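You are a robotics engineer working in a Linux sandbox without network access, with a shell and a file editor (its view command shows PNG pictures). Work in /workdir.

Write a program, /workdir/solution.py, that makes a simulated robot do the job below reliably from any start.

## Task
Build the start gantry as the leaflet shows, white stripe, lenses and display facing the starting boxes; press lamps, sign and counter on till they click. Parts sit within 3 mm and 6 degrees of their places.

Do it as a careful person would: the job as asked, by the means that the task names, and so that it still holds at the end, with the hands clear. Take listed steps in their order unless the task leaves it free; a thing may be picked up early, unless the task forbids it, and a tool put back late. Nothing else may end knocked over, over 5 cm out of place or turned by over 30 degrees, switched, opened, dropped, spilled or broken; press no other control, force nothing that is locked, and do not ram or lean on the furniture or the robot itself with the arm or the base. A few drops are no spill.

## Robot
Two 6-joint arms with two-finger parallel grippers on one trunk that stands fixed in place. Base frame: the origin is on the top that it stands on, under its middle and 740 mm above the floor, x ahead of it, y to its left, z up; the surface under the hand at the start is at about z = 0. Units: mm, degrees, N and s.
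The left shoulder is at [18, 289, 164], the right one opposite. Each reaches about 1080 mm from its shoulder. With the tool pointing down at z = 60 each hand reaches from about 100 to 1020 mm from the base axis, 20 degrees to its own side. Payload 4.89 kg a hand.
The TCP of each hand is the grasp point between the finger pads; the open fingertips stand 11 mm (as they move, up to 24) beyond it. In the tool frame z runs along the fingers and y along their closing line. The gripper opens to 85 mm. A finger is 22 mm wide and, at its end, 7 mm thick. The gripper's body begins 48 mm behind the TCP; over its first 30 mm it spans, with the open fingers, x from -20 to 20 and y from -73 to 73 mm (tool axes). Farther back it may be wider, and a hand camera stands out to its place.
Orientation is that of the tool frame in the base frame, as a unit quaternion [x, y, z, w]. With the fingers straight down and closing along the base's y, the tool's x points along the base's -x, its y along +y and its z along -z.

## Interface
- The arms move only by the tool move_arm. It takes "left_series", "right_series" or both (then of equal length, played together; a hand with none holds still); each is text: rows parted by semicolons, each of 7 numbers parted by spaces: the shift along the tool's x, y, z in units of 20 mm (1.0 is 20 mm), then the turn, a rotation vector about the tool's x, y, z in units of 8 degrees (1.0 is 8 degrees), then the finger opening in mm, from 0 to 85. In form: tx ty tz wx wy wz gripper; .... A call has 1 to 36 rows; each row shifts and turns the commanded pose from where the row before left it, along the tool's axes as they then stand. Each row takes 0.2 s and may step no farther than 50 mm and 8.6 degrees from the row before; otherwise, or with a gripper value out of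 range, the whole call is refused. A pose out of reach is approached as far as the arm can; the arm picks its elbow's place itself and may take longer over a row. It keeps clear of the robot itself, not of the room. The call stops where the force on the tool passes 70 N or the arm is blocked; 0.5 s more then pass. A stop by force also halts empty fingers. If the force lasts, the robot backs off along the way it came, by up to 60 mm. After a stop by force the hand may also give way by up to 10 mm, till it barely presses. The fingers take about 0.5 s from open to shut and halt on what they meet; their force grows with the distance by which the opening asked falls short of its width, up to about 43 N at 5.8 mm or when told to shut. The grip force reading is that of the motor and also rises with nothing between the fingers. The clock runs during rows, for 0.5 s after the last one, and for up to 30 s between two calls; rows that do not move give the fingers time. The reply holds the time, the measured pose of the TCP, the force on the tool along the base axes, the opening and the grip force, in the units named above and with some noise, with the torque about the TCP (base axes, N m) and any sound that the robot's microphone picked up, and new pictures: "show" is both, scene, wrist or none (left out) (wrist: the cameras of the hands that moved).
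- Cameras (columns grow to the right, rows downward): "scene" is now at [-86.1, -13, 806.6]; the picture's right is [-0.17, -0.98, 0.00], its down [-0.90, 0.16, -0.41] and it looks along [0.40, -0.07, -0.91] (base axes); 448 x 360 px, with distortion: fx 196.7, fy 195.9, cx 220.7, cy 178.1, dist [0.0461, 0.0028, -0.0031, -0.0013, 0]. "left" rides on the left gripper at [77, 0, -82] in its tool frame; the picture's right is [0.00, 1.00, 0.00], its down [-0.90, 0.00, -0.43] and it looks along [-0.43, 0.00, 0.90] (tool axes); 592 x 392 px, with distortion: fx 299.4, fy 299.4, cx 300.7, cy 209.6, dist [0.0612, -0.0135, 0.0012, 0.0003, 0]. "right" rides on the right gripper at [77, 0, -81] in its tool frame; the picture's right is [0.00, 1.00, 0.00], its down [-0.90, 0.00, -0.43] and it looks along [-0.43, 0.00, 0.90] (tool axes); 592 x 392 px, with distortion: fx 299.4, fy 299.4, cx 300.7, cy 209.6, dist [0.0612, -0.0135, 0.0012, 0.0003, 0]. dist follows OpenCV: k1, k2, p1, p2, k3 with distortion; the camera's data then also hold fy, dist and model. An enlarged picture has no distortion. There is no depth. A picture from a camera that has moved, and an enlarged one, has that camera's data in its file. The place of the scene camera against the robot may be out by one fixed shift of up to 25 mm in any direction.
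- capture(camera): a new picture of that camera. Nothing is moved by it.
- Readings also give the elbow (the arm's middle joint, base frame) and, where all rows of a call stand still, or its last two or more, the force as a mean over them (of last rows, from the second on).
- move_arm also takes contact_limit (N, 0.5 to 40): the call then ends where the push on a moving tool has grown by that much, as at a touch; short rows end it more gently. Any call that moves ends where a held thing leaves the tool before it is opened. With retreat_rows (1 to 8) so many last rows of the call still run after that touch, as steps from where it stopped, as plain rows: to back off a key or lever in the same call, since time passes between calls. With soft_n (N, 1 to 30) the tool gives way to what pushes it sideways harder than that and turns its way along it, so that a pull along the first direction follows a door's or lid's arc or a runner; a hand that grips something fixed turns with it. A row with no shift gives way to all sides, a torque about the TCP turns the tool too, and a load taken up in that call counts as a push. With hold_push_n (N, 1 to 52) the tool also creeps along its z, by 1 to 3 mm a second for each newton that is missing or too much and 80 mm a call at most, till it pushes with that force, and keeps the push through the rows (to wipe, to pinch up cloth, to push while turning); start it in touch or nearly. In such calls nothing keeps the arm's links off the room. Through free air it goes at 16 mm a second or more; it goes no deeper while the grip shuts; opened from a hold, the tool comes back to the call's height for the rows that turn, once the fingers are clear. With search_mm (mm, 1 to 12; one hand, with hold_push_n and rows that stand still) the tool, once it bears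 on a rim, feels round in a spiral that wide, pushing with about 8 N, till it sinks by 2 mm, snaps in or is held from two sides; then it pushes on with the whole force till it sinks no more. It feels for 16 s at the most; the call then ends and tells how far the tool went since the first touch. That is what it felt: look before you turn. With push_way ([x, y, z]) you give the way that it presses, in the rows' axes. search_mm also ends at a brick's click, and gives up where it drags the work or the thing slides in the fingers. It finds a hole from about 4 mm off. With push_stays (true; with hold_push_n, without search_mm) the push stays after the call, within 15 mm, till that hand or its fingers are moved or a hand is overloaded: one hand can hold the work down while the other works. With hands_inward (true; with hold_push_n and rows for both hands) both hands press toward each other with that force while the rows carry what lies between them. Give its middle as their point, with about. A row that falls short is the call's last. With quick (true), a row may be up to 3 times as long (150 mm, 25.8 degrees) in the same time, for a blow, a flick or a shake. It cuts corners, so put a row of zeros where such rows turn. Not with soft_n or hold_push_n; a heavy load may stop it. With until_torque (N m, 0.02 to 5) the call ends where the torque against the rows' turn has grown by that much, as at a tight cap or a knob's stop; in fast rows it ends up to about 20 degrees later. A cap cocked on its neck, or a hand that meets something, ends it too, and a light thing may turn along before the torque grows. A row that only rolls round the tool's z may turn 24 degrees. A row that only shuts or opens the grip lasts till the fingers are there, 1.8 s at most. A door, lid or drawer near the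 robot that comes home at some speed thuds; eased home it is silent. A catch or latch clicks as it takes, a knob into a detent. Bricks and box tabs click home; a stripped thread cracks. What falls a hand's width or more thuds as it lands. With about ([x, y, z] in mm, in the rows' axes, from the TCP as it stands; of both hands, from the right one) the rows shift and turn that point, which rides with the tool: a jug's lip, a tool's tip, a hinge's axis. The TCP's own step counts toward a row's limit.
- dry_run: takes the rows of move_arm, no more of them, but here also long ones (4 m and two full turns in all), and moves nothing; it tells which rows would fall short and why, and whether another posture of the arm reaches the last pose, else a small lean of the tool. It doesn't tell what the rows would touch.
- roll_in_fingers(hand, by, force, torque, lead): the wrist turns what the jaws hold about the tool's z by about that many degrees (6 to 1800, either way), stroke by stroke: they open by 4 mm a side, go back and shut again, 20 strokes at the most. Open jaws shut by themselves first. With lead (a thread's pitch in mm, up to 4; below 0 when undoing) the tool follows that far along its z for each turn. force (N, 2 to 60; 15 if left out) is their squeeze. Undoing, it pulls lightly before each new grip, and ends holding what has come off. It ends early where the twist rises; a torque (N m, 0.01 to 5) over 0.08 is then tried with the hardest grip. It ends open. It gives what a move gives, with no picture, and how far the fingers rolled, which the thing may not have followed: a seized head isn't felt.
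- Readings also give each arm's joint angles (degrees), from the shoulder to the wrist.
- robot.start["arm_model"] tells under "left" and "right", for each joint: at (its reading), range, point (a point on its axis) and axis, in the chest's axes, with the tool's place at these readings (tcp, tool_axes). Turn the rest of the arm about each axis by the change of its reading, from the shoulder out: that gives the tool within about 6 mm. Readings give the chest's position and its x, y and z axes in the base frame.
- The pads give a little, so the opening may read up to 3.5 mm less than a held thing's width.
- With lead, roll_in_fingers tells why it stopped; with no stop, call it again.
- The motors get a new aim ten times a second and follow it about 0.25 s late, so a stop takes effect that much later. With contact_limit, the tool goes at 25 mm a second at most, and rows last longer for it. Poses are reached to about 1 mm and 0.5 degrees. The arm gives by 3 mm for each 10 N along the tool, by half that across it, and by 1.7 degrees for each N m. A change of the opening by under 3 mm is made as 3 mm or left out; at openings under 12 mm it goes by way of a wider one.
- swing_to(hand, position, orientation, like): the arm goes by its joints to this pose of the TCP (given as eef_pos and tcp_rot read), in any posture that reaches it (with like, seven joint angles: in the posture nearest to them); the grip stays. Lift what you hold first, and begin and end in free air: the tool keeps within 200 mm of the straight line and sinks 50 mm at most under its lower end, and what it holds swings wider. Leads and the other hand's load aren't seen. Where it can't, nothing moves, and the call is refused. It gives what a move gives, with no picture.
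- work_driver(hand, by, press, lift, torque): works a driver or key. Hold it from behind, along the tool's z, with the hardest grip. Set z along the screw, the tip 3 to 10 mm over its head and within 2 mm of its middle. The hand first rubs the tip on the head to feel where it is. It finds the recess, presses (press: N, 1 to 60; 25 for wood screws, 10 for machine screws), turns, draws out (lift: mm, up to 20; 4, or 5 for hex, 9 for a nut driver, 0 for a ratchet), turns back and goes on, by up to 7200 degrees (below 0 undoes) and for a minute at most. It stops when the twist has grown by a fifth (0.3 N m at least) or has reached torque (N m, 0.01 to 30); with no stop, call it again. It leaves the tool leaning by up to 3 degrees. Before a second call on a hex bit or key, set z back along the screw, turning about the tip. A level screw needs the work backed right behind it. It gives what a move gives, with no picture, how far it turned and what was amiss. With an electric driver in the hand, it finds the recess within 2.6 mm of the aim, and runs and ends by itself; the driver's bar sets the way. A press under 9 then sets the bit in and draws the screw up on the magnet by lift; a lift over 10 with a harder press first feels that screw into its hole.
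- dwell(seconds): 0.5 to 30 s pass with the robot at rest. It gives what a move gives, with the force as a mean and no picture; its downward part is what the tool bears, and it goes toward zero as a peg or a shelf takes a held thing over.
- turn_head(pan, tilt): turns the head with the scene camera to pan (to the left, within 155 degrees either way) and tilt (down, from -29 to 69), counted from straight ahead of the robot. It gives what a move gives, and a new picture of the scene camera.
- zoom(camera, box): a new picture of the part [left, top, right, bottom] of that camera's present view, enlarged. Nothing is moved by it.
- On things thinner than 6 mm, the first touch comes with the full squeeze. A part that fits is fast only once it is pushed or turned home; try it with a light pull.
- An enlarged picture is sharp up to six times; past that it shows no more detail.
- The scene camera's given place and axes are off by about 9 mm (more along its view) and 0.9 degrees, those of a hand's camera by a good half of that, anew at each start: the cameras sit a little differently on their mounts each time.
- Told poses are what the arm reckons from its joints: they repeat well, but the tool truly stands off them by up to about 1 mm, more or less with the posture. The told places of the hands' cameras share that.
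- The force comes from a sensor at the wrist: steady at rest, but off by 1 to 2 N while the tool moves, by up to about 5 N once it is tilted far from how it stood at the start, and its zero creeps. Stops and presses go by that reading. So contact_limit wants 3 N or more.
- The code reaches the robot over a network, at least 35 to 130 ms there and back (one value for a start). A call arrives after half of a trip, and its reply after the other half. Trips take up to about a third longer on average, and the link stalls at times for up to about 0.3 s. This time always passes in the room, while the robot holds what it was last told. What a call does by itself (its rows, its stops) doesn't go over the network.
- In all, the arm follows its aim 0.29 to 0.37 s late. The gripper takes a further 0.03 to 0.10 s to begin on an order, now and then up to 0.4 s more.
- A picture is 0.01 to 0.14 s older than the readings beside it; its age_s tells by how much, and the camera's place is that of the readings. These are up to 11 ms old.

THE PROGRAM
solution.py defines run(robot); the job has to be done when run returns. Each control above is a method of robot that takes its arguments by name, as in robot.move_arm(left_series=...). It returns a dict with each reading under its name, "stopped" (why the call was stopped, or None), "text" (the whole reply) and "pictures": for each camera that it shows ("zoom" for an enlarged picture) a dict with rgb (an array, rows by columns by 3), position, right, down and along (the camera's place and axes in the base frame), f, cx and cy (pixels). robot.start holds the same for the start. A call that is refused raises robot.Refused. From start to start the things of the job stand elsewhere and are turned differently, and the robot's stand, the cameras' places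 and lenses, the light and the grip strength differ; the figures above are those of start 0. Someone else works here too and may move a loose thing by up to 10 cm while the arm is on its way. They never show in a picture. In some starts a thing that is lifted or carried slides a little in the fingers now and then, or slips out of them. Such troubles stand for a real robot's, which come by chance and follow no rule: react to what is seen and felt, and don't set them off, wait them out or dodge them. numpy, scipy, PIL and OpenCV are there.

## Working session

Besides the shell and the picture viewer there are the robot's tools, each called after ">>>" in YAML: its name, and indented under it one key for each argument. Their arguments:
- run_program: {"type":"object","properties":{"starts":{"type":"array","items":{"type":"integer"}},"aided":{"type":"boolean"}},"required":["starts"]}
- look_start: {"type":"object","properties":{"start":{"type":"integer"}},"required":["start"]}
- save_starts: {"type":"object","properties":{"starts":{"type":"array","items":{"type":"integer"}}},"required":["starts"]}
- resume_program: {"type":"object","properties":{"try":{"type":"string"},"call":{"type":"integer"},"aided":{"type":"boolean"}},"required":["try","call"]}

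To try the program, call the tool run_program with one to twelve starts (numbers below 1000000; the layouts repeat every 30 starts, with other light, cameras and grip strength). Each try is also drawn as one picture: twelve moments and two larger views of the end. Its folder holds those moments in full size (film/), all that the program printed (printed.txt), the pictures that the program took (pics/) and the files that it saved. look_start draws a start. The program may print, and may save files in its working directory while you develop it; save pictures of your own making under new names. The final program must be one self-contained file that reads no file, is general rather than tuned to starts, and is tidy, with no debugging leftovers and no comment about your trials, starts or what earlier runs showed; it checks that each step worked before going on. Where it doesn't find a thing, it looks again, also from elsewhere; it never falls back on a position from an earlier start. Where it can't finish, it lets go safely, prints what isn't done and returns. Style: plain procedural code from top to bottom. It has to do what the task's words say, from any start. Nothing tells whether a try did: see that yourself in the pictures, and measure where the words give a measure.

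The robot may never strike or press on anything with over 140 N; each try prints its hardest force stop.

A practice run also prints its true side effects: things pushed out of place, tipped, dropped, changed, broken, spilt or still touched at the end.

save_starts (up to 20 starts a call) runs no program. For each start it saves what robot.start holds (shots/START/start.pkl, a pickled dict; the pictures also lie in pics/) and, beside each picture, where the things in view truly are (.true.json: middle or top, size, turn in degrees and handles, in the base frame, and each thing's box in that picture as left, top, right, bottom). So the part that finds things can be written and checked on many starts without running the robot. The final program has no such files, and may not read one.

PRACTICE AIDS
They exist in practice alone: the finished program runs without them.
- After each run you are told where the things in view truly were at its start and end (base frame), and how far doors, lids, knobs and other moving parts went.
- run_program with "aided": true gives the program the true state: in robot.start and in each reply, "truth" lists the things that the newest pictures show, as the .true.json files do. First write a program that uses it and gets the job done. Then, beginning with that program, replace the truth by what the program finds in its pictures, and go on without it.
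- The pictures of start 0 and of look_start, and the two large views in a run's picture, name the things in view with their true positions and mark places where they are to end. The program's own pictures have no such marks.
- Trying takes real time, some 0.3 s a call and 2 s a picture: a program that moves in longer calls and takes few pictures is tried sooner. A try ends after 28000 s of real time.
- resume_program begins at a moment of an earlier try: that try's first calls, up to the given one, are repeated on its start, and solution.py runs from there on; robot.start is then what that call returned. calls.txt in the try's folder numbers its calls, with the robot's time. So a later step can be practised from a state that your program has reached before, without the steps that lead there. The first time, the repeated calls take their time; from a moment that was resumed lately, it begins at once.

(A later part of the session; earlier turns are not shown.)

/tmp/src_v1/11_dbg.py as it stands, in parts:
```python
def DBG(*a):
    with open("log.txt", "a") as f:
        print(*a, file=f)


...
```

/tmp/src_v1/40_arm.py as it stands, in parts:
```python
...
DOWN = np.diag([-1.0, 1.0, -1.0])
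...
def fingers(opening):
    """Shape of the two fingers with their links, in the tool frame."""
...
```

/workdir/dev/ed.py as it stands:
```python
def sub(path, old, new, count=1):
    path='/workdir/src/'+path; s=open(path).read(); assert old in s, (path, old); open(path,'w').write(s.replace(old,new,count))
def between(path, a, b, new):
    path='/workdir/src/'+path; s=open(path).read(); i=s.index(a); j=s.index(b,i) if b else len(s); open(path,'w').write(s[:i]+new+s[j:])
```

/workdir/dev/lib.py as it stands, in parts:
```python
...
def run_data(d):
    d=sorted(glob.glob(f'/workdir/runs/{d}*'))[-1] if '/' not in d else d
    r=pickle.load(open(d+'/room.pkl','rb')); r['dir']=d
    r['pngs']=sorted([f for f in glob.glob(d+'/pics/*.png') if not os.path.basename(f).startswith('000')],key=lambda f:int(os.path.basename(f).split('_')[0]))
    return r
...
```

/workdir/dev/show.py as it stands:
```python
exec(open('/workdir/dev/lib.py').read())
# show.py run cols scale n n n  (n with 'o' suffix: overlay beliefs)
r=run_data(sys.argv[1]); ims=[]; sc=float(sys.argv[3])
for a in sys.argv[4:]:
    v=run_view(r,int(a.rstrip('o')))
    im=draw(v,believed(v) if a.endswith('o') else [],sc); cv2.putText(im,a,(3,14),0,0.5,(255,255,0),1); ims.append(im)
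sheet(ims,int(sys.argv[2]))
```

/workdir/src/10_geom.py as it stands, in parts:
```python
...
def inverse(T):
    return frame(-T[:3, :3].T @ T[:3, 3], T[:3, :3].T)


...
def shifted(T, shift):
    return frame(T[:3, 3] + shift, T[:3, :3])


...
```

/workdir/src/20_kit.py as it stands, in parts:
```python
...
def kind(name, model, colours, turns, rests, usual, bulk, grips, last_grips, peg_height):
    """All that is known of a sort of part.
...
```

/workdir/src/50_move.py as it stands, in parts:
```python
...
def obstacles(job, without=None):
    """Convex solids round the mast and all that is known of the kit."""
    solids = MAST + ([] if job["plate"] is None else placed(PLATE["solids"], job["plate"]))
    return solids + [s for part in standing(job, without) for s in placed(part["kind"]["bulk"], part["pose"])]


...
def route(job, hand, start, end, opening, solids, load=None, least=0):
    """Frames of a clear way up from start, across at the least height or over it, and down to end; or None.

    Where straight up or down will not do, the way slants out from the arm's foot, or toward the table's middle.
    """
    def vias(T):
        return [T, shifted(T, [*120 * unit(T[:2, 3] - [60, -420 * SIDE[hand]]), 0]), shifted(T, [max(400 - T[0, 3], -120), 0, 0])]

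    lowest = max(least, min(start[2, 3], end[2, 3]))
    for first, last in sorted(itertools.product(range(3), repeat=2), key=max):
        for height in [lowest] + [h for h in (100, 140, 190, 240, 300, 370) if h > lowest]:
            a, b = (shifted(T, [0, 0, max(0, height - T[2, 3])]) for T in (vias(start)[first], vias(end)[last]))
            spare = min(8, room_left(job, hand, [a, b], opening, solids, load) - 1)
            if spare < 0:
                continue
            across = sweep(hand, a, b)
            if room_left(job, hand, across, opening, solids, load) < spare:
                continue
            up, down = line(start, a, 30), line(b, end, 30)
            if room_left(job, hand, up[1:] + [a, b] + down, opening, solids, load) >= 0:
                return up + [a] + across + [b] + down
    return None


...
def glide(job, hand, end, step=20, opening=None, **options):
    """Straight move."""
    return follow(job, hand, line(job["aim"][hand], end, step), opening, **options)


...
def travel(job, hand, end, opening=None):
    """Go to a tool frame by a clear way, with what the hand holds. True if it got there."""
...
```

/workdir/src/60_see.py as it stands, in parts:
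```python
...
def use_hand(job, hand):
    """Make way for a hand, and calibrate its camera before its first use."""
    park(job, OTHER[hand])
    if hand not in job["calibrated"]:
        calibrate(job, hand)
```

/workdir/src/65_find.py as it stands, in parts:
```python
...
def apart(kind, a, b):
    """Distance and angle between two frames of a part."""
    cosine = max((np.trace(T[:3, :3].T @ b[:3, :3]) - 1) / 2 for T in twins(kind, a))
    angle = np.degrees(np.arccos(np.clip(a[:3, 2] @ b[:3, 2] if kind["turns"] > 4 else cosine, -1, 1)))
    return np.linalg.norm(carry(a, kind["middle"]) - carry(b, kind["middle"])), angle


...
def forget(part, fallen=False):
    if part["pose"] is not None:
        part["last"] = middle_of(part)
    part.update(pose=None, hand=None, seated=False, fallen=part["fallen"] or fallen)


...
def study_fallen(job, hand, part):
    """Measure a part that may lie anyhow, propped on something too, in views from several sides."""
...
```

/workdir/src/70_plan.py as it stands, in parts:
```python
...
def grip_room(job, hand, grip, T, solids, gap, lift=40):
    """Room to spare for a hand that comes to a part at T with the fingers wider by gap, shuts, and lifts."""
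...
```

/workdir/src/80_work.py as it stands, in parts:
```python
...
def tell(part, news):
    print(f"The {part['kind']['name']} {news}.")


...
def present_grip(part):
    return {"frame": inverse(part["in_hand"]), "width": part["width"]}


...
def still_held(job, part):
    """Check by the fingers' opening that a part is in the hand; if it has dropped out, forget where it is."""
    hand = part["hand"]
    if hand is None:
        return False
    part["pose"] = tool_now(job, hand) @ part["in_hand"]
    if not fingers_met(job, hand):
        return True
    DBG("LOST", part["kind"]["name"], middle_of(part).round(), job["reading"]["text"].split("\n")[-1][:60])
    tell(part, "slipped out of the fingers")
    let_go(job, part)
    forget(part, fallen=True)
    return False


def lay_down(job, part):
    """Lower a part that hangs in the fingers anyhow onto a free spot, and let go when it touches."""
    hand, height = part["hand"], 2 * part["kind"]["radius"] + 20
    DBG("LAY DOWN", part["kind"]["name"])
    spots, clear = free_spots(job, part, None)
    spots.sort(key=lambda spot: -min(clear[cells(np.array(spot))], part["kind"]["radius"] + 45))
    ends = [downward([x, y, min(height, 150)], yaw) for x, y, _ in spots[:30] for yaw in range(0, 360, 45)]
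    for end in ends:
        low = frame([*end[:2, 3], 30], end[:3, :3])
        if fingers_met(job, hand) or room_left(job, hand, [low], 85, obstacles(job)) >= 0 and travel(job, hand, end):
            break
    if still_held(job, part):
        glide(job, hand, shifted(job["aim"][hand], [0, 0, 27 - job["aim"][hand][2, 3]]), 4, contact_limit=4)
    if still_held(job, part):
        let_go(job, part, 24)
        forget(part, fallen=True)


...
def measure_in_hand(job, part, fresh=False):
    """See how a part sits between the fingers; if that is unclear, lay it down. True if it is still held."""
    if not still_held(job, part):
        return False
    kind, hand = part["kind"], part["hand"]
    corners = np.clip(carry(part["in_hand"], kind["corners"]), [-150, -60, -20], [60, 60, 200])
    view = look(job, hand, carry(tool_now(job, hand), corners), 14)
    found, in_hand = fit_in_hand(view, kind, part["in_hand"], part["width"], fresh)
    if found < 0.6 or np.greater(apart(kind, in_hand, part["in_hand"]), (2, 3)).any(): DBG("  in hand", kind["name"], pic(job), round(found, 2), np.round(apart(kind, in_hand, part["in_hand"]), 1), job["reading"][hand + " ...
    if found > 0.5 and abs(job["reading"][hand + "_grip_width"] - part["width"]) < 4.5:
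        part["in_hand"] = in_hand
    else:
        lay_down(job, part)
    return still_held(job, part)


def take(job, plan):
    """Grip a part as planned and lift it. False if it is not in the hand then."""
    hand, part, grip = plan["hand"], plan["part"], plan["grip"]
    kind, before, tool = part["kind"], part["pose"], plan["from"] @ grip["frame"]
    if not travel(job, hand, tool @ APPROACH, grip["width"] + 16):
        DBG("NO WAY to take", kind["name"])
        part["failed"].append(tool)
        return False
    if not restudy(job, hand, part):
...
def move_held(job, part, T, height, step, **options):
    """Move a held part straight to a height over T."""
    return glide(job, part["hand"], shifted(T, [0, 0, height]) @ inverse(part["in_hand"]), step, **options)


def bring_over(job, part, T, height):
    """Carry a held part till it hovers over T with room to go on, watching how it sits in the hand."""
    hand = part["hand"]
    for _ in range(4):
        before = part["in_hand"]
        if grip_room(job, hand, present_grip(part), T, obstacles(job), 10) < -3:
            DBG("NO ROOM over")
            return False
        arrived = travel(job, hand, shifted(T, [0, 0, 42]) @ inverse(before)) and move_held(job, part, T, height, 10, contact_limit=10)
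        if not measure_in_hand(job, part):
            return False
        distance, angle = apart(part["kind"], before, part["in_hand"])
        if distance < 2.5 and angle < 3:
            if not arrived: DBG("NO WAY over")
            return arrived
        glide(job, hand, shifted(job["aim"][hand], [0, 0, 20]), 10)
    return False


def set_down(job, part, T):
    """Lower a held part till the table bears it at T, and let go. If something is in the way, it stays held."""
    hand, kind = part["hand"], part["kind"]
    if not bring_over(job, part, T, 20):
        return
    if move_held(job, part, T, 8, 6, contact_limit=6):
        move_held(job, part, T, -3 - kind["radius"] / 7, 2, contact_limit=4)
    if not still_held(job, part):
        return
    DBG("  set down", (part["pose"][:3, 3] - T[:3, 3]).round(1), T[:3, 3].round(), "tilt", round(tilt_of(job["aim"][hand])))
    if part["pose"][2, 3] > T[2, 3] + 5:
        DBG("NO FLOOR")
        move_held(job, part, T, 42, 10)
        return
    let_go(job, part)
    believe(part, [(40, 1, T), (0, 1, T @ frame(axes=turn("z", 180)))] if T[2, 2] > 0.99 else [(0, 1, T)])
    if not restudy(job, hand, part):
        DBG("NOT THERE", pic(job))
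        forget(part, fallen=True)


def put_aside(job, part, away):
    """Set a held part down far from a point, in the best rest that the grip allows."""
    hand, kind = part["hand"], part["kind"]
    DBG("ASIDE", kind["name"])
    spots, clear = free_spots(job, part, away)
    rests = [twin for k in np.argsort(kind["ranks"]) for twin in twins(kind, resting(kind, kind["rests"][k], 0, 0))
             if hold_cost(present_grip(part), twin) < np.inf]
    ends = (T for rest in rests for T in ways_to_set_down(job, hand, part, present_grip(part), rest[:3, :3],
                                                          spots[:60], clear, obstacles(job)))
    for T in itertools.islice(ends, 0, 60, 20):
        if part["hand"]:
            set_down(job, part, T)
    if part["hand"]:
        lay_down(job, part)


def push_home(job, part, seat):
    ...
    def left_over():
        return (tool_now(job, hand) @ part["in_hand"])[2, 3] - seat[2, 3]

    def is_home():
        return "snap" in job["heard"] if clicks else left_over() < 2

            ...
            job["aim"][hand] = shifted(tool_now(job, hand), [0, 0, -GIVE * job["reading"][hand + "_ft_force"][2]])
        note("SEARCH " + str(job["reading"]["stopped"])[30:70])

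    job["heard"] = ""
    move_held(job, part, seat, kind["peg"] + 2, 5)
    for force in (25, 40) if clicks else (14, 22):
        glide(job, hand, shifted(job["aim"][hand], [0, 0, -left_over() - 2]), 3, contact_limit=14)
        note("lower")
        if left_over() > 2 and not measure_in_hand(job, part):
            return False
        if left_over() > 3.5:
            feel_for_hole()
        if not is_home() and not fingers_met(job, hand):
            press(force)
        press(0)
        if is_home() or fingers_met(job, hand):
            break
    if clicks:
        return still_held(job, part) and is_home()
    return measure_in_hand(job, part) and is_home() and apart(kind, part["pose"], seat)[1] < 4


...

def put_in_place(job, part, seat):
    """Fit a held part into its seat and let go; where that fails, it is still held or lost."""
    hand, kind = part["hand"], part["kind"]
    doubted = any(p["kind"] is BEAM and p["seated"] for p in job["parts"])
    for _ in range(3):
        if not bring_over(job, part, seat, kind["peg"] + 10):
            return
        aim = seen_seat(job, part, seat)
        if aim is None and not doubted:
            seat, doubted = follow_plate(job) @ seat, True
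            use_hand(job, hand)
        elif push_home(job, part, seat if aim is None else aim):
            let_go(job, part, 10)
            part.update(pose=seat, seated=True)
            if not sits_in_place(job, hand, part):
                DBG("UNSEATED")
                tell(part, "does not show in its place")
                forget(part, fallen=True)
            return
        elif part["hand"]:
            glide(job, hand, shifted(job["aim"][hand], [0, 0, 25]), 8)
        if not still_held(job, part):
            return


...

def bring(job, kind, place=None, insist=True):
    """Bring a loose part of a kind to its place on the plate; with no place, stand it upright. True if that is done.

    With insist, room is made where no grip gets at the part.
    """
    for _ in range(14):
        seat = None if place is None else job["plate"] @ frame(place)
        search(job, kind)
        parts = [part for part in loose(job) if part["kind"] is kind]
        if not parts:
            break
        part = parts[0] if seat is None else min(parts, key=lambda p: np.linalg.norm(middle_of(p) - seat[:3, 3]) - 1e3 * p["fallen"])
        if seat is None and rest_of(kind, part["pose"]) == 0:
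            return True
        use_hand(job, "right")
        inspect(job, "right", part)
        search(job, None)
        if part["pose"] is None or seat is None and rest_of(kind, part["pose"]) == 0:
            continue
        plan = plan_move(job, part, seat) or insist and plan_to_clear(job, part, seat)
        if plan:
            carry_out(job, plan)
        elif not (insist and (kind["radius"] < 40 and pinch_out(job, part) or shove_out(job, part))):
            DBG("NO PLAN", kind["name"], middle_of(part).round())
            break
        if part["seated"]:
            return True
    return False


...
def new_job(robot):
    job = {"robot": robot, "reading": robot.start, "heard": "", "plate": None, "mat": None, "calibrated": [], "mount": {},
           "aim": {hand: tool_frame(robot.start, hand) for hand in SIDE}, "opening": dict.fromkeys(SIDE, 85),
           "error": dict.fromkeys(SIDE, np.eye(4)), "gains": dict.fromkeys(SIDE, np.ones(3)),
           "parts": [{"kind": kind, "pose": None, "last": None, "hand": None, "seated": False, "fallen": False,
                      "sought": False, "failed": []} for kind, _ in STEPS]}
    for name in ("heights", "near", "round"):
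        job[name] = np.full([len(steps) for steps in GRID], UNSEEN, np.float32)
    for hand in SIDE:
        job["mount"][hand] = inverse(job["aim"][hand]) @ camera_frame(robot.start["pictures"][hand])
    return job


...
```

>>> run_program:
  starts: [35,37,38,40,41,45,46,47,48,49]
  aided: true

```text
start 35: the program ran to its end; ended at 775 s after 479 calls; force stops 0; side effects: none; picture: runs/029_start35/film.png
truly, at the start (base frame, mm): striped barrier middle [380.0, 39.0, 17.0], turned 180.0 degrees; tyre stack middle [198.0, 90.0, 17.0], turned -38.0 degrees; lattice tower middle [430.0, 53.0, 70.0], turned -74.0 degrees; striped barrier middle [435.0, -361.0, 17.0], turned -141.0 degrees; tyre stack middle [543.0, -487.0, 15.0], turned 59.0 degrees; lattice tower middle [438.0, -505.0, 70.0], turned -81.0 degrees; blue gantry beam middle [205.0, -201.0, 16.0], turned -83.0 degrees; red start lamp middle [68.0, -172.0, 11.0], turned 165.0 degrees; yellow start lamp middle [136.0, -286.0, 13.0], turned -106.0 degrees; green start lamp middle [63.0, -96.0, 11.0], turned -83.0 degrees; purple lap counter middle [422.0, -187.0, 11.0], turned -101.0 degrees; gantry leaflet middle [606.0, -198.0, 133.0], turned -91.0 degrees; start plate middle [315.0, -225.0, 19.0], turned -90.0 degrees; teal body shell middle [309.0, 240.0, 24.0], turned -93.0 degrees
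truly, at the end (base frame, mm): striped barrier middle [315.0, -127.0, 29.0], turned 90.0 degrees; tyre stack middle [279.0, -97.0, 29.0], turned 3.0 degrees; lattice tower middle [343.0, -96.0, 82.0], turned -90.0 degrees; striped barrier middle [316.0, -323.0, 29.0], turned -90.0 degrees; lattice tower middle [343.0, -353.0, 82.0], turned -90.0 degrees; blue gantry beam middle [343.0, -225.0, 148.0], turned -90.0 degrees; red start lamp middle [341.0, -191.0, 168.0], turned -89.0 degrees; yellow start lamp middle [341.0, -225.0, 168.0], turned -90.0 degrees; green start lamp middle [341.0, -259.0, 168.0], turned -90.0 degrees; chequered sign middle [343.0, -140.0, 177.0], turned -90.0 degrees; purple lap counter middle [343.0, -310.0, 170.0], turned -90.0 degrees
The barrier slipped out of the fingers.
The start gantry is built.

start 37: the program ran to its end; ended at 658 s after 466 calls; force stops 0; side effects: none; picture: runs/029_start37/film.png
truly, at the start (base frame, mm): striped barrier middle [492.0, 162.0, 17.0], turned -82.0 degrees; tyre stack middle [221.0, -61.0, 17.0], turned -14.0 degrees; lattice tower middle [434.0, 109.0, 70.0], turned -89.0 degrees; striped barrier middle [281.0, -410.0, 17.0], turned 137.0 degrees; lattice tower middle [491.0, -301.0, 70.0], turned -87.0 degrees; blue gantry beam middle [268.0, -105.0, 16.0], turned -92.0 degrees; red start lamp middle [319.0, 154.0, 13.0], turned -38.0 degrees; yellow start lamp middle [475.0, -195.0, 13.0], turned -122.0 degrees; green start lamp middle [491.0, 24.0, 13.0], turned 101.0 degrees; chequered sign middle [187.0, -295.0, 7.0], turned 94.0 degrees; purple lap counter middle [106.0, -118.0, 9.0], turned -3.0 degrees; gantry leaflet middle [664.0, -124.0, 133.0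], turned -89.0 degrees; teal body shell middle [359.0, 290.0, 24.0], turned -93.0 degrees; red top deck middle [445.0, 400.0, 14.0], turned -90.0 degrees; deck rest middle [445.0, 400.0, 8.0], turned -90.0 degrees; start plate middle [365.0, -175.0, 19.0], turned -90.0 degrees
truly, at the end (base frame, mm): striped barrier middle [365.0, -77.0, 29.0], turned -90.0 degrees; tyre stack middle [329.0, -47.0, 29.0], turned 45.0 degrees; lattice tower middle [393.0, -47.0, 82.0], turned -90.0 degrees; striped barrier middle [365.0, -273.0, 29.0], turned 90.0 degrees; tyre stack middle [330.0, -303.0, 29.0], turned 139.0 degrees; lattice tower middle [393.0, -303.0, 82.0], turned -90.0 degrees; blue gantry beam middle [393.0, -175.0, 148.0], turned -90.0 degrees; red start lamp middle [391.0, -141.0, 168.0], turned -89.0 degrees; yellow start lamp middle [391.0, -175.0, 168.0], turned -89.0 degrees; green start lamp middle [391.0, -209.0, 168.0], turned -90.0 degrees; chequered sign middle [393.0, -90.0, 177.0], turned -89.0 degrees; purple lap counter middle [394.0, -260.0, 170.0], turned -90.0 degrees
The start gantry is built.

start 38: the program ran to its end; ended at 763 s after 483 calls; force stops 0; side effects: none; picture: runs/029_start38/film.png
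truly, at the start (base frame, mm): striped barrier middle [443.0, 219.0, 17.0], turned 8.0 degrees; tyre stack middle [343.0, 87.0, 17.0], turned 149.0 degrees; lattice tower middle [308.0, 140.0, 70.0], turned -112.0 degrees; striped barrier middle [413.0, -324.0, 17.0], turned -101.0 degrees; tyre stack middle [423.0, -209.0, 17.0], turned 84.0 degrees; lattice tower middle [303.0, -365.0, 70.0], turned -106.0 degrees; blue gantry beam middle [184.0, 11.0, 16.0], turned -88.0 degrees; red start lamp middle [105.0, -63.0, 11.0], turned -44.0 degrees; yellow start lamp middle [246.0, 262.0, 13.0], turned 127.0 degrees; green start lamp middle [207.0, -215.0, 13.0], turned -117.0 degrees; chequered sign middle [434.0, -131.0, 8.0], turned -145.0 degrees; purple lap counter middle [419.0, -450.0, 11.0], turned 40.0 degrees; gantry leaflet middle [617.0, -113.0, 133.0], turned -90.0 degrees; teal body shell middle [309.0, 340.0, 24.0], turned -93.0 degrees
truly, at the end (base frame, mm): striped barrier middle [315.0, -27.0, 29.0], turned -90.0 degrees; tyre stack middle [279.0, 3.0, 29.0], turned -99.0 degrees; lattice tower middle [343.0, 3.0, 82.0], turned -90.0 degrees; striped barrier middle [315.0, -223.0, 29.0], turned -90.0 degrees; tyre stack middle [280.0, -253.0, 29.0], turned -14.0 degrees; lattice tower middle [343.0, -253.0, 82.0], turned -90.0 degrees; blue gantry beam middle [344.0, -124.0, 148.0], turned -90.0 degrees; red start lamp middle [342.0, -90.0, 168.0], turned -90.0 degrees; yellow start lamp middle [342.0, -124.0, 168.0], turned -90.0 degrees; green start lamp middle [342.0, -158.0, 168.0], turned -90.0 degrees; chequered sign middle [344.0, -39.0, 177.0], turned -90.0 degrees; purple lap counter middle [344.0, -209.0, 170.0], turned -90.0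 degrees
The start gantry is built.

start 40: the program ran to its end; ended at 710 s after 455 calls; force stops 0; side effects: none; picture: runs/029_start40/film.png
truly, at the start (base frame, mm): striped barrier middle [427.0, 69.0, 17.0], turned -174.0 degrees; tyre stack middle [350.0, 115.0, 17.0], turned -133.0 degrees; lattice tower middle [365.0, 51.0, 70.0], turned -103.0 degrees; striped barrier middle [320.0, -403.0, 17.0], turned -174.0 degrees; tyre stack middle [248.0, -316.0, 17.0], turned -122.0 degrees; lattice tower middle [476.0, -435.0, 70.0], turned -103.0 degrees; blue gantry beam middle [134.0, -180.0, 14.0], turned 92.0 degrees; red start lamp middle [163.0, 28.0, 11.0], turned 26.0 degrees; yellow start lamp middle [487.0, -135.0, 13.0], turned -121.0 degrees; green start lamp middle [462.0, -44.0, 13.0], turned 153.0 degrees; chequered sign middle [498.0, -286.0, 8.0], turned 124.0 degrees; start plate middle [365.0, -175.0, 19.0], turned -90.0 degrees; gantry leaflet middle [664.0, -175.0, 133.0], turned -90.0 degrees; teal body shell middle [359.0, 290.0, 24.0], turned -93.0 degrees
truly, at the end (base frame, mm): striped barrier middle [365.0, -77.0, 29.0], turned -90.0 degrees; tyre stack middle [329.0, -47.0, 29.0], turned -96.0 degrees; lattice tower middle [393.0, -47.0, 82.0], turned -90.0 degrees; striped barrier middle [365.0, -272.0, 29.0], turned -90.0 degrees; tyre stack middle [329.0, -303.0, 29.0], turned -52.0 degrees; lattice tower middle [393.0, -303.0, 82.0], turned -90.0 degrees; blue gantry beam middle [394.0, -174.0, 148.0], turned -90.0 degrees; red start lamp middle [392.0, -140.0, 168.0], turned -90.0 degrees; yellow start lamp middle [392.0, -174.0, 168.0], turned -90.0 degrees; green start lamp middle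 [392.0, -208.0, 168.0], turned -90.0 degrees; chequered sign middle [394.0, -89.0, 177.0], turned -90.0 degrees; purple lap counter middle [394.0, -259.0, 170.0], turned -90.0 degrees
The red lamp is not where it was seen.
The start gantry is built.

start 41: the program ran to its end; ended at 816 s after 493 calls; force stops 0; side effects: none; picture: runs/029_start41/film.png
truly, at the start (base frame, mm): striped barrier middle [497.0, 173.0, 17.0], turned 80.0 degrees; tyre stack middle [333.0, 94.0, 17.0], turned 168.0 degrees; lattice tower middle [478.0, 89.0, 70.0], turned -108.0 degrees; striped barrier middle [158.0, -270.0, 16.0], turned 145.0 degrees; tyre stack middle [380.0, -390.0, 17.0], turned -5.0 degrees; lattice tower middle [446.0, -407.0, 70.0], turned -87.0 degrees; blue gantry beam middle [234.0, -173.0, 16.0], turned -89.0 degrees; red start lamp middle [317.0, 22.0, 13.0], turned 172.0 degrees; yellow start lamp middle [477.0, 13.0, 13.0], turned -161.0 degrees; green start lamp middle [262.0, 97.0, 13.0], turned 53.0 degrees; purple lap counter middle [399.0, -463.0, 11.0], turned -177.0 degrees; gantry leaflet middle [664.0, -175.0, 133.0], turned -90.0 degrees; teal body shell middle [359.0, 290.0, 24.0], turned -93.0 degrees; start plate middle [365.0, -175.0, 19.0], turned -90.0 degrees; red top deck middle [445.0, 400.0, 14.0], turned -90.0 degrees; deck rest middle [445.0, 400.0, 8.0], turned -90.0 degrees
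truly, at the end (base frame, mm): striped barrier middle [365.0, -77.0, 29.0], turned -90.0 degrees; tyre stack middle [329.0, -47.0, 29.0], turned -162.0 degrees; lattice tower middle [393.0, -47.0, 82.0], turned -91.0 degrees; striped barrier middle [365.0, -273.0, 29.0], turned 90.0 degrees; tyre stack middle [329.0, -303.0, 29.0], turned -21.0 degrees; lattice tower middle [393.0, -303.0, 82.0], turned -91.0 degrees; blue gantry beam middle [393.0, -175.0, 148.0], turned -90.0 degrees; red start lamp middle [391.0, -141.0, 168.0], turned -90.0 degrees; yellow start lamp middle [391.0, -175.0, 168.0], turned -90.0 degrees; green start lamp middle [391.0, -209.0, 168.0], turned -90.0 degrees; chequered sign middle [393.0, -90.0, 177.0], turned -90.0 degrees; purple lap counter middle [393.0, -260.0, 170.0], turned -90.0 degrees
The barrier is not where it was seen.
The start gantry is built.

start 45: the program ran to its end; ended at 1991 s after 868 calls; force stops 1, the hardest at 70 N; side effects: none; picture: runs/029_start45/film.png
truly, at the start (base frame, mm): striped barrier middle [332.0, 105.0, 17.0], turned 36.0 degrees; tyre stack middle [518.0, 194.0, 15.0], turned -120.0 degrees; lattice tower middle [409.0, 122.0, 70.0], turned -110.0 degrees; striped barrier middle [293.0, -416.0, 17.0], turned 72.0 degrees; tyre stack middle [552.0, -415.0, 15.0], turned -49.0 degrees; lattice tower middle [338.0, -357.0, 70.0], turned -87.0 degrees; blue gantry beam middle [410.0, -58.0, 16.0], turned -89.0 degrees; red start lamp middle [142.0, -9.0, 13.0], turned -167.0 degrees; yellow start lamp middle [229.0, 80.0, 13.0], turned -6.0 degrees; green start lamp middle [472.0, 129.0, 13.0], turned 76.0 degrees; chequered sign middle [468.0, -308.0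, 8.0], turned -28.0 degrees; purple lap counter middle [251.0, -352.0, 11.0], turned 22.0 degrees; gantry leaflet middle [614.0, -125.0, 133.0], turned -90.0 degrees; teal body shell middle [309.0, 340.0, 24.0], turned -93.0 degrees; red top deck middle [395.0, 450.0, 14.0], turned -90.0 degrees; deck rest middle [395.0, 450.0, 8.0], turned -90.0 degrees
truly, at the end (base frame, mm): striped barrier middle [310.0, 110.0, 29.0], turned 35.0 degrees; tyre stack middle [313.0, 157.0, 29.0], turned 173.0 degrees; lattice tower middle [430.0, 93.0, 14.0], turned 25.0 degrees; striped barrier middle [149.0, -2.0, 29.0], turned 35.0 degrees; tyre stack middle [104.0, 11.0, 29.0], turned -16.0 degrees; lattice tower middle [140.0, -42.0, 82.0], turned -145.0 degrees; blue gantry beam middle [215.0, 80.0, 28.0], turned 164.0 degrees; red start lamp middle [249.0, 73.0, 48.0], turned 164.0 degrees; yellow start lamp middle [216.0, 82.0, 48.0], turned 165.0 degrees; green start lamp middle [183.0, 91.0, 48.0], turned 164.0 degrees; chequered sign middle [389.0, 133.0, 8.0], turned -53.0 degrees; purple lap counter middle [430.0, -320.0, 18.0], turned 180.0 degrees
The barrier slipped out of the fingers.
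The sign is not where it was seen.
The sign is put aside for a new grip.
The sign slipped out of the fingers.
The sign is put aside for a new grip.
The sign is not where it was seen.
Trouble: the left camera could not be calibrated
Trouble: the left camera could not be calibrated
Trouble: the left camera could not be calibrated
Not in place: sign, lap counter

start 46: the program ran to its end; ended at 719 s after 452 calls; force stops 0; side effects: none; picture: runs/029_start46/film.png
truly, at the start (base frame, mm): striped barrier middle [489.0, -414.0, 17.0], turned -96.0 degrees; tyre stack middle [304.0, -108.0, 17.0], turned 91.0 degrees; lattice tower middle [422.0, -121.0, 70.0], turned -75.0 degrees; striped barrier middle [245.0, -667.0, 17.0], turned 107.0 degrees; tyre stack middle [517.0, -537.0, 17.0], turned 120.0 degrees; lattice tower middle [337.0, -585.0, 70.0], turned -90.0 degrees; blue gantry beam middle [259.0, -367.0, 16.0], turned -92.0 degrees; red start lamp middle [492.0, -279.0, 13.0], turned -58.0 degrees; green start lamp middle [200.0, -141.0, 13.0], turned -66.0 degrees; chequered sign middle [475.0, -703.0, 8.0], turned -10.0 degrees; purple lap counter middle [111.0, -541.0, 9.0], turned -9.0 degrees; teal body shell middle [359.0, 90.0, 24.0], turned -93.0 degrees; red top deck middle [445.0, 200.0, 14.0], turned -90.0 degrees; deck rest middle [445.0, 200.0, 8.0], turned -90.0 degrees; car leaflet middle [664.0, 325.0, 133.0], turned -90.0 degrees; white-spoked kit wheel middle [313.0, 200.0, 19.0], turned 180.0 degrees
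truly, at the end (base frame, mm): striped barrier middle [365.0, -277.0, 29.0], turned -90.0 degrees; tyre stack middle [329.0, -247.0, 29.0], turned 145.0 degrees; lattice tower middle [393.0, -247.0, 82.0], turned -90.0 degrees; striped barrier middle [365.0, -473.0, 29.0], turned 90.0 degrees; tyre stack middle [330.0, -503.0, 29.0], turned 73.0 degrees; lattice tower middle [394.0, -503.0, 82.0], turned -90.0 degrees; blue gantry beam middle [394.0, -375.0, 148.0], turned -90.0 degrees; red start lamp middle [392.0, -341.0, 168.0], turned -90.0 degrees; yellow start lamp middle [392.0, -375.0, 168.0], turned -90.0 degrees; green start lamp middle [392.0, -409.0, 168.0], turned -90.0 degrees; chequered sign middle [394.0, -290.0, 177.0], turned 90.0 degrees; purple lap counter middle [394.0, -460.0, 170.0], turned -90.0 degrees; kit chassis middle [355.0, 325.0, 70.0], turned -90.0 degrees
The start gantry is built.

start 47: the program ran to its end; ended at 967 s after 551 calls; force stops 0; side effects: none; picture: runs/029_start47/film.png
truly, at the start (base frame, mm): striped barrier middle [379.0, 143.0, 17.0], turned 122.0 degrees; tyre stack middle [602.0, 80.0, 15.0], turned 107.0 degrees; lattice tower middle [394.0, 17.0, 70.0], turned -115.0 degrees; striped barrier middle [384.0, -408.0, 17.0], turned -106.0 degrees; lattice tower middle [451.0, -481.0, 70.0], turned -89.0 degrees; blue gantry beam middle [190.0, -94.0, 16.0], turned -55.0 degrees; red start lamp middle [324.0, 22.0, 13.0], turned 59.0 degrees; yellow start lamp middle [460.0, -94.0, 13.0], turned 57.0 degrees; green start lamp middle [261.0, 120.0, 13.0], turned -118.0 degrees; chequered sign middle [371.0, -479.0, 8.0], turned -23.0 degrees; purple lap counter middle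 [570.0, -458.0, 10.0], turned 147.0 degrees; gantry leaflet middle [664.0, -193.0, 133.0], turned -90.0 degrees; teal body shell middle [359.0, 290.0, 24.0], turned -93.0 degrees; red top deck middle [445.0, 400.0, 14.0], turned -90.0 degrees; deck rest middle [445.0, 400.0, 8.0], turned -90.0 degrees
truly, at the end (base frame, mm): striped barrier middle [365.0, -77.0, 29.0], turned 90.0 degrees; tyre stack middle [329.0, -47.0, 29.0], turned 122.0 degrees; lattice tower middle [393.0, -47.0, 82.0], turned -90.0 degrees; striped barrier middle [365.0, -273.0, 29.0], turned -90.0 degrees; tyre stack middle [329.0, -303.0, 29.0], turned 172.0 degrees; lattice tower middle [393.0, -303.0, 82.0], turned -90.0 degrees; blue gantry beam middle [393.0, -175.0, 148.0], turned -90.0 degrees; red start lamp middle [391.0, -141.0, 168.0], turned -90.0 degrees; yellow start lamp middle [391.0, -175.0, 168.0], turned -90.0 degrees; green start lamp middle [391.0, -209.0, 168.0], turned -90.0 degrees; chequered sign middle [393.0, -90.0, 177.0], turned -90.0 degrees; purple lap counter middle [393.0, -260.0, 170.0], turned -90.0 degrees
The lap counter slipped out of the fingers.
The beam slipped out of the fingers.
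The start gantry is built.

start 48: the program ran to its end; ended at 880 s after 502 calls; force stops 0; side effects: none; picture: runs/029_start48/film.png
truly, at the start (base frame, mm): striped barrier middle [258.0, 141.0, 17.0], turned -103.0 degrees; tyre stack middle [277.0, 87.0, 17.0], turned 72.0 degrees; lattice tower middle [342.0, 84.0, 70.0], turned -94.0 degrees; striped barrier middle [434.0, -319.0, 17.0], turned 85.0 degrees; tyre stack middle [469.0, -129.0, 17.0], turned -26.0 degrees; lattice tower middle [425.0, -383.0, 70.0], turned -109.0 degrees; blue gantry beam middle [207.0, -173.0, 16.0], turned 87.0 degrees; red start lamp middle [521.0, 161.0, 11.0], turned -164.0 degrees; yellow start lamp middle [128.0, -12.0, 11.0], turned 118.0 degrees; green start lamp middle [384.0, 183.0, 13.0], turned -71.0 degrees; chequered sign middle [440.0, -19.0, 8.0], turned 104.0 degrees; purple lap counter middle [216.0, -422.0, 11.0], turned -156.0 degrees; gantry leaflet middle [614.0, -125.0, 133.0], turned -90.0 degrees; start plate middle [315.0, -125.0, 19.0], turned -90.0 degrees; teal body shell middle [309.0, 340.0, 24.0], turned -93.0 degrees; red top deck middle [395.0, 450.0, 14.0], turned -90.0 degrees
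truly, at the end (base frame, mm): striped barrier middle [315.0, -27.0, 29.0], turned -90.0 degrees; tyre stack middle [279.0, 3.0, 29.0], turned -45.0 degrees; lattice tower middle [343.0, 3.0, 82.0], turned -90.0 degrees; striped barrier middle [315.0, -223.0, 29.0], turned 90.0 degrees; tyre stack middle [279.0, -253.0, 29.0], turned 39.0 degrees; lattice tower middle [343.0, -253.0, 82.0], turned -90.0 degrees; blue gantry beam middle [343.0, -125.0, 148.0], turned -90.0 degrees; red start lamp middle [341.0, -91.0, 168.0], turned -90.0 degrees; yellow start lamp middle [341.0, -125.0, 168.0], turned -90.0 degrees; green start lamp middle [341.0, -159.0, 168.0], turned -90.0 degrees; chequered sign middle [344.0, -40.0, 177.0], turned 90.0 degrees; purple lap counter middle [343.0, -210.0, 170.0], turned -90.0 degrees
The start gantry is built.

start 49: the program ran to its end; ended at 818 s after 510 calls; force stops 0; side effects: none; picture: runs/029_start49/film.png
truly, at the start (base frame, mm): striped barrier middle [413.0, 79.0, 17.0], turned -149.0 degrees; tyre stack middle [491.0, -54.0, 17.0], turned 134.0 degrees; lattice tower middle [498.0, 59.0, 70.0], turned -83.0 degrees; striped barrier middle [553.0, -469.0, 17.0], turned -128.0 degrees; tyre stack middle [365.0, -371.0, 17.0], turned 150.0 degrees; lattice tower middle [426.0, -443.0, 70.0], turned -63.0 degrees; blue gantry beam middle [266.0, -72.0, 16.0], turned -89.0 degrees; red start lamp middle [502.0, 11.0, 13.0], turned 137.0 degrees; green start lamp middle [490.0, -142.0, 13.0], turned 99.0 degrees; chequered sign middle [455.0, -330.0, 8.0], turned -100.0 degrees; gantry leaflet middle [664.0, -191.0, 133.0], turned -90.0 degrees; start plate middle [365.0, -175.0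, 19.0], turned -90.0 degrees; teal body shell middle [359.0, 290.0, 24.0], turned -93.0 degrees
truly, at the end (base frame, mm): striped barrier middle [365.0, -77.0, 29.0], turned 90.0 degrees; tyre stack middle [329.0, -47.0, 29.0], turned -167.0 degrees; lattice tower middle [393.0, -47.0, 82.0], turned -90.0 degrees; striped barrier middle [365.0, -273.0, 29.0], turned -90.0 degrees; tyre stack middle [329.0, -303.0, 29.0], turned 81.0 degrees; lattice tower middle [393.0, -303.0, 82.0], turned 0.0 degrees; blue gantry beam middle [393.0, -174.0, 148.0], turned -90.0 degrees; red start lamp middle [391.0, -140.0, 168.0], turned -90.0 degrees; yellow start lamp middle [391.0, -174.0, 168.0], turned -90.0 degrees; green start lamp middle [391.0, -208.0, 168.0], turned -90.0 degrees; chequered sign middle [393.0, -89.0, 177.0], turned -90.0 degrees; purple lap counter middle [393.0, -259.0, 170.0], turned -90.0 degrees
The red lamp is not where it was seen.
The start gantry is built.
```

```bash
cd /workdir; grep -n "take green lamp" runs/029_start45/log.txt | tail -1; n=$(grep -n "take green lamp" runs/029_start45/log.txt | tail -1 | cut -d: -f1); sed -n "$n,\$p" runs/029_start45/log.txt | cut -c1-210 | head -50; grep -n "sign" runs/029_start45/log.txt | head -12 | cut -c1-150
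```

```text
86:take green lamp r #167 [190. -80.  15.] 0.95 0.9 0.5 tilt 1 seat
take green lamp r #167 [190. -80.  15.] 0.95 0.9 0.5 tilt 1 seat
  support #170 0.86 [-0.5  0.2 -0.1] 0.1
   lower [0.6 0.4 0.9] 8.1 
   press 25 [ 0.9  0.3 -0.3] 14.8 snap
  seated #171 green lamp 0.57 0.4 0.3
take sign r #174 [ 430. -412.   24.] 0.93 0.6 0.3 tilt 0 seat
  TRUTH #176 768s chequered sign [343.0, -40.0, 180.0] -90.0 4 off 14
LAY DOWN sign
  TRUTH #177 781s striped barrier [330.0, 62.0, 29.0] 25.0 0 off 90
  TRUTH #177 781s tyre stack [342.0, 107.0, 29.0] -136.0 0 off 122
  TRUTH #177 781s lattice tower [441.0, 79.0, 20.0] 25.0 96 off 139
  TRUTH #177 781s striped barrier [152.0, -20.0, 29.0] 24.0 0 off 163
  TRUTH #177 781s tyre stack [110.0, 0.0, 29.0] -27.0 0 off 169
  TRUTH #177 781s lattice tower [137.0, -59.0, 82.0] -155.0 0 off 215
  TRUTH #177 781s blue gantry beam [339.0, 94.0, 59.0] -179.0 14 off 236
  TRUTH #177 781s red start lamp [374.0, 92.0, 75.0] -179.0 14 off 208
  TRUTH #177 781s yellow start lamp [341.0, 92.0, 79.0] -179.0 14 off 234
  TRUTH #177 781s green start lamp [307.0, 91.0, 82.0] -179.0 14 off 266
  TRUTH #177 781s chequered sign [426.0, 89.0, 78.0] -180.0 14 off 99
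  try #178 sign [521.  81.  29.] 0.58 [(28, 0.57), (21, 0.58), (5, 0.52)]
spot sign [521.  81.  29.] 0.58 [(28, 0.57), (21, 0.58), (5, 0.52)]
  fallen #182 3 [(-842, 0.19, 2)] [518.5  61.6  18.5] [-0.96  0.27 -0.01]
  try #184 sign [713.  96.  24.] 0.61 [(-7, 0.48), (-27, 0.46), (-49, 0.37)]
  try #185 sign [689.  93.  24.] 0.57 [(-21, 0.47), (-36, 0.41), (-51, 0.38)]
  try #186 sign [518. -19.  29.] 0.4 [(0, 0.5), (-39, 0.31), (-46, 0.3)]
  try #187 sign [387.  98.  24.] 0.39 [(22, 0.59), (21, 0.53), (-28, 0.43)]
spot sign [387.  98.  24.] 0.39 [(22, 0.59), (21, 0.53), (-28, 0.43)]
  TRUTH #188 823s blue gantry beam [330.0, 95.0, 58.0] -179.0 0 off 238
  TRUTH #188 823s red start lamp [364.0, 98.0, 78.0] -179.0 0 off 210
  TRUTH #188 823s yellow start lamp [330.0, 97.0, 78.0] -179.0 0 off 240
  TRUTH #188 823s green start lamp [296.0, 97.0, 78.0] -179.0 0 off 275
  TRUTH #188 823s chequered sign [415.0, 97.0, 87.0] -180.0 0 off 51
GONE sign #188
  try #190 sign [422.  96.  24.] 0.74 [(319, 0.95), (52, 0.62), (6, 0.53)]
spot sign [422.  96.  24.] 0.74 [(319, 0.95), (52, 0.62), (6, 0.53)]
  fallen #194 3 [(2019, 0.86, 0)] [415.5  96.9  85.1] [-0.    0.01  1.  ]
take sign r #195 [415.  96.  85.] 0.93 0.7 0.2 tilt 0 seat
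  TRUTH #196 873s blue gantry beam [330.0, 95.0, 97.0] -179.0 0 off 226
  TRUTH #196 873s red start lamp [364.0, 98.0, 117.0] -180.0 0 off 197
  TRUTH #196 873s yellow start lamp [330.0, 98.0, 117.0] -179.0 0 off 229
  TRUTH #196 873s green start lamp [296.0, 97.0, 117.0] -180.0 0 off 265
  TRUTH #197 879s blue gantry beam [345.0, -125.0, 165.0] -89.0 1 off 18
  TRUTH #197 879s red start lamp [342.0, -91.0, 185.0] -89.0 1 off 18
  TRUTH #197 879s yellow start lamp [342.0, -125.0, 185.0] -89.0 1 off 18
  TRUTH #197 879s green start lamp [343.0, -159.0, 185.0] -89.0 1 off 18
  support #198 0.24 [ 0.  0. -0.] -0.0
  support #198 0.04 [0. 0. 0.] -0.0
   lower [ 0.5  0.3 -2.1] -1.7 
   press 25 [ 0.2  0.3 -9.6] -1.9 
   lower [ 0.6  0.6 -2.4] -2.2 
10:spot sign [ 474. -296.   24.] 0.61 [(1203, 0.97), (28, 0.58)]
51:take sign r #107 [ 468. -309.    7.] 0.99 0.4 0.3 tilt 40 
91:take sign r #174 [ 430. -412.   24.] 0.93 0.6 0.3 tilt 0 seat
92:  TRUTH #176 768s chequered sign [343.0, -40.0, 180.0] -90.0 4 off 14
93:LAY DOWN sign
104:  TRUTH #177 781s chequered sign [426.0, 89.0, 78.0] -180.0 14 off 99
105:  try #178 sign [521.  81.  29.] 0.58 [(28, 0.57), (21, 0.58), (5, 0.52)]
106:spot sign [521.  81.  29.] 0.58 [(28, 0.57), (21, 0.58), (5, 0.52)]
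108:  try #184 sign [713.  96.  24.] 0.61 [(-7, 0.48), (-27, 0.46), (-49, 0.37)]
109:  try #185 sign [689.  93.  24.] 0.57 [(-21, 0.47), (-36, 0.41), (-51, 0.38)]
110:  try #186 sign [518. -19.  29.] 0.4 [(0, 0.5), (-39, 0.31), (-46, 0.3)]
111:  try #187 sign [387.  98.  24.] 0.39 [(22, 0.59), (21, 0.53), (-28, 0.43)]
```

```bash
cd /workdir; python dev/show.py 029_start45 2 0.8 175o 176o; python - <<'E'
exec(open('/workdir/dev/lib.py').read())
r=run_data('029_start45')
for k in (173,174,175,176,177):
    m=r['meta'][k-1]; print(k,m['t'],m['tool'][:3,3],m['tool'][:3,2],m['opening'],[(t['centre'],t['yaw'],t['tilt']) for t in m['truth'] if 'sign' in t['name']],[ih[:3,3] for n,T,h,ih,s in m['parts'] if h])
E
awk '$2>755 && $2<783' runs/029_start45/calls.txt | tr '\n' ';'
```

```text
173 751.4 [ 463.98 -410.51  217.14] [-0.43 -0.01 -0.9 ] 85 [([430.0, -411.0, 25.0], -150.0, 0)] []
174 755.6 [ 430.35 -411.25   75.67] [-0.   -0.01 -1.  ] 32 [([430.0, -411.0, 25.0], -150.0, 0)] []
175 761.6 [ 430.24 -412.14   70.51] [-0.  0. -1.] 16 [([431.0, -411.0, 64.0], -150.0, 1)] [array([-0.17,  0.  , 28.85])]
176 768.1 [342.46 -41.21 200.01] [ 0. -0. -1.] 4 [([343.0, -40.0, 180.0], -90.0, 4)] [array([-0.57, -0.  , 28.71])]
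177 780.9 [450.69 127.95 232.68] [-0.25 -0.35 -0.9 ] 85 [([426.0, 89.0, 78.0], -180.0, 14)] []
453 755.6 s move_arm;454 755.7 s zoom;455 756.7 s move_arm;456 758.8 s move_arm;457 759.9 s move_arm;458 761.6 s move_arm;459 761.8 s zoom;460 766.4 s move_arm;461 768.1 s move_arm;462 768.1 s zoom;463 773.5 s move_arm;464 774.6 s move_arm;465 775.7 s move_arm;466 777.0 s move_arm;467 780.9 s move_arm;468 781.0 s capture;
```

View /tmp/a.png

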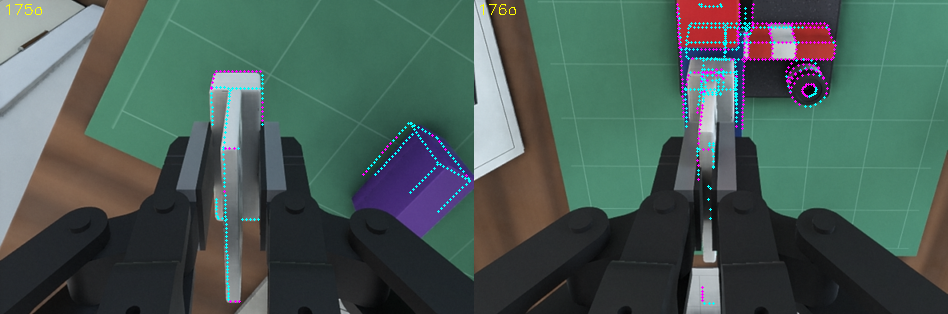

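```bash
cd /workdir; grep -h "^STOP.*left the tool" -B2 runs/029*/log.txt | cut -c1-130 | grep -v "^--"; cat > /tmp/e.py <<'E'
exec(open('/workdir/dev/ed.py').read())
f='50_move.py'
sub(f,'''    Where straight up or down will not do, the way slants out from the arm's foot, or toward the table's middle.
    """''','''    Where straight up or down will not do, the way slants out from the arm's foot, or toward the table's middle.
    On the way across there is room for the load to slide out of the fingers a little.
    """''')
sub(f,'''    lowest = max(least, min(start[2, 3], end[2, 3]))
''','''    lowest = max(least, min(start[2, 3], end[2, 3]))
    slid = None if load is None else np.vstack([load, load + [0, 0, 18]])
''')
sub(f,'[a, b], opening, solids, load) - 1)','[a, b], opening, solids, slid) - 1)')
sub(f,'across, opening, solids, load) < spare','across, opening, solids, slid) < spare')
f='80_work.py'
sub(f,'''def lay_down(job, part):''','''def lift(job, hand, height):
    glide(job, hand, shifted(job["aim"][hand], [0, 0, height]), 8, contact_limit=15)


def lay_down(job, part):''')
sub(f,'''    DBG("LAY DOWN", part["kind"]["name"])
''','''    DBG("LAY DOWN", part["kind"]["name"])
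    lift(job, hand, 30)
''')
sub(f,'''"""See how a part sits between the fingers; if that is unclear, lay it down. True if it is still held."""''','''"""See how a part sits between the fingers. False if that is unclear, or if it has dropped out."""''')
between(f,'''    if found > 0.5 and abs(job["reading"]''','''def take(job''','''    part["clear"] = found > 0.5 and abs(job["reading"][hand + "_grip_width"] - part["width"]) < 4.5
    if part["clear"]:
        part["in_hand"] = in_hand
    return still_held(job, part) and part["clear"]


''')
between(f,'def bring_over','def set_down','''def bring_over(job, part, T, height):
    """Carry a held part till it hovers over T with room to go on, watching how it sits in the hand."""
    hand = part["hand"]

    def unmoved():
        before = part["in_hand"]
        return measure_in_hand(job, part) and np.less(apart(part["kind"], before, part["in_hand"]), (2.5, 3)).all()

    for _ in range(4):
        if grip_room(job, hand, present_grip(part), T, obstacles(job), 10) < -3:
            DBG("NO ROOM over")
            return False
        arrived = travel(job, hand, shifted(T, [0, 0, height + 25]) @ inverse(part["in_hand"]))
        if unmoved():
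            if not arrived:
                DBG("NO WAY over")
                return False
            lowered = move_held(job, part, T, height, 5, contact_limit=6)
            if unmoved() and lowered:
                return True
            if not lowered: DBG("NO LOWER", job["reading"]["stopped"])
        if not (part["hand"] and part["clear"]):
            return False
        lift(job, hand, 25)
    return False


''')
sub(f,'''    for T in itertools.islice(ends, 0, 60, 20):
        if part["hand"]:
            set_down(job, part, T)
''','''    for T in itertools.islice(ends, 0, 60, 20):
        if not (part["hand"] and part["clear"]):
            break
        set_down(job, part, T)
''')
sub(f,'''        if left_over() > 2 and not measure_in_hand(job, part):
            return False
        if left_over() > 3.5:
''','''        if not is_home() and left_over() > 2 and not measure_in_hand(job, part):
            return False
        if not is_home() and left_over() > 3.5:
''')
sub(f,'''        return still_held(job, part) and is_home()
''','''        return is_home()
''')
sub(f,'''        elif part["hand"]:
            glide(job, hand, shifted(job["aim"][hand], [0, 0, 25]), 8)
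''','''        elif still_held(job, part):
            lift(job, hand, kind["peg"] + 20)
''')
sub(f,'''def put_in_place(job, part, seat):
    """Fit a held part into its seat and let go; where that fails, it is still held or lost."""''','''def look_on_pegs(job, hand, part, seat):
    """Look whether a part that slipped out over its seat has come to rest there."""
    if np.linalg.norm(part["last"][:2] - seat[:2, 3]) < 25:
        part.update(pose=seat, guesses=[(0, 1, shifted(seat, [0, 0, z])) for z in (0, part["kind"]["peg"])])
        study_fallen(job, hand, part)


def put_in_place(job, part, seat):
    """Fit a held part into its seat and let go. False if it is still held then, or has slipped out."""''')
sub(f,'''        if not bring_over(job, part, seat, kind["peg"] + 10):
            return
''','''        if not bring_over(job, part, seat, kind["peg"] + 10):
            break
''')
sub(f,'''                forget(part, fallen=True)
            return
''','''                forget(part, fallen=True)
            return True
''')
between(f,'''        if not still_held(job, part):
            return


def carry_out''','def bring(job','''        if not still_held(job, part):
            break
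    return False


def carry_out(job, plan):
    """Make one planned move. Where the part cannot go where it should, it is put aside to be studied anew."""
    hand, part = plan["hand"], plan["part"]
    use_hand(job, hand)
    if take(job, plan):
        if not plan["seat"]:
            set_down(job, part, plan["to"])
        elif not put_in_place(job, part, plan["to"]) and not part["hand"]:
            look_on_pegs(job, hand, part, plan["to"])
    if part["hand"]:
        tell(part, "is put aside for a new grip")
        put_aside(job, part, plan["to"][:3, 3])
        part["fallen"] = True


''')
sub(f,'''"sought": False, "failed": []}''','''"sought": False, "clear": False, "failed": []}''')
E
python /tmp/e.py; sh dev/build.sh dev/t_all.py; grep -n '"clear"' src/*.py | cut -c1-140
```

```text
spot green lamp [  65. -100.   16.] 0.85 [(197, 0.94), (55, 0.75), (-10, 0.47)]
take barrier r #34 [380.  37.  17.] 0.82 1.5 0.8 tilt 15 seat
STOP right 111.8 [350. -31.  92.] stopped in row 7 (right hand): the held thing left the tool; the commanded pose is now the measu
RESYNC 2.6 [0.9, 0.8, 0.3]
take barrier r #40 [ 293. -417.   17.] 0.92 0.2 0.4 tilt 30 seat
STOP right 0.7 [ 336. -431.   84.] stopped in row 5 (right hand): the held thing left the tool; the commanded pose is now the meas
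  set down [ 0.5 -0.4 -0.5] [ 490. -184.   11.] tilt 1
take lap counter r #113 [ 490. -200.   11.] 0.98 1.2 1.4 tilt 43 
STOP right 19.0 [ 492. -174.   71.] stopped in row 23 (right hand): the held thing left the tool; the commanded pose is now the me
  seated #132 tower 0.78 0.5 0.1
take beam r #135 [190. -95.  14.] 0.92 0.9 0.3 tilt 0 seat
STOP right 100.1 [ 310. -126.  176.] stopped in row 8 (right hand): the held thing left the tool; the commanded pose is now the me
src/80_work.py:105:    part["clear"] = found > 0.5 and abs(job["reading"][hand + "_grip_width"] - part["width"]) < 4.5
src/80_work.py:106:    if part["clear"]:
src/80_work.py:108:    return still_held(job, part) and part["clear"]
src/80_work.py:216:        if not (part["hand"] and part["clear"]):
src/80_work.py:253:        if not (part["hand"] and part["clear"]):
src/80_work.py:433:                      "sought": False, "clear": False, "failed": []} for kind, _ in STEPS]}
```

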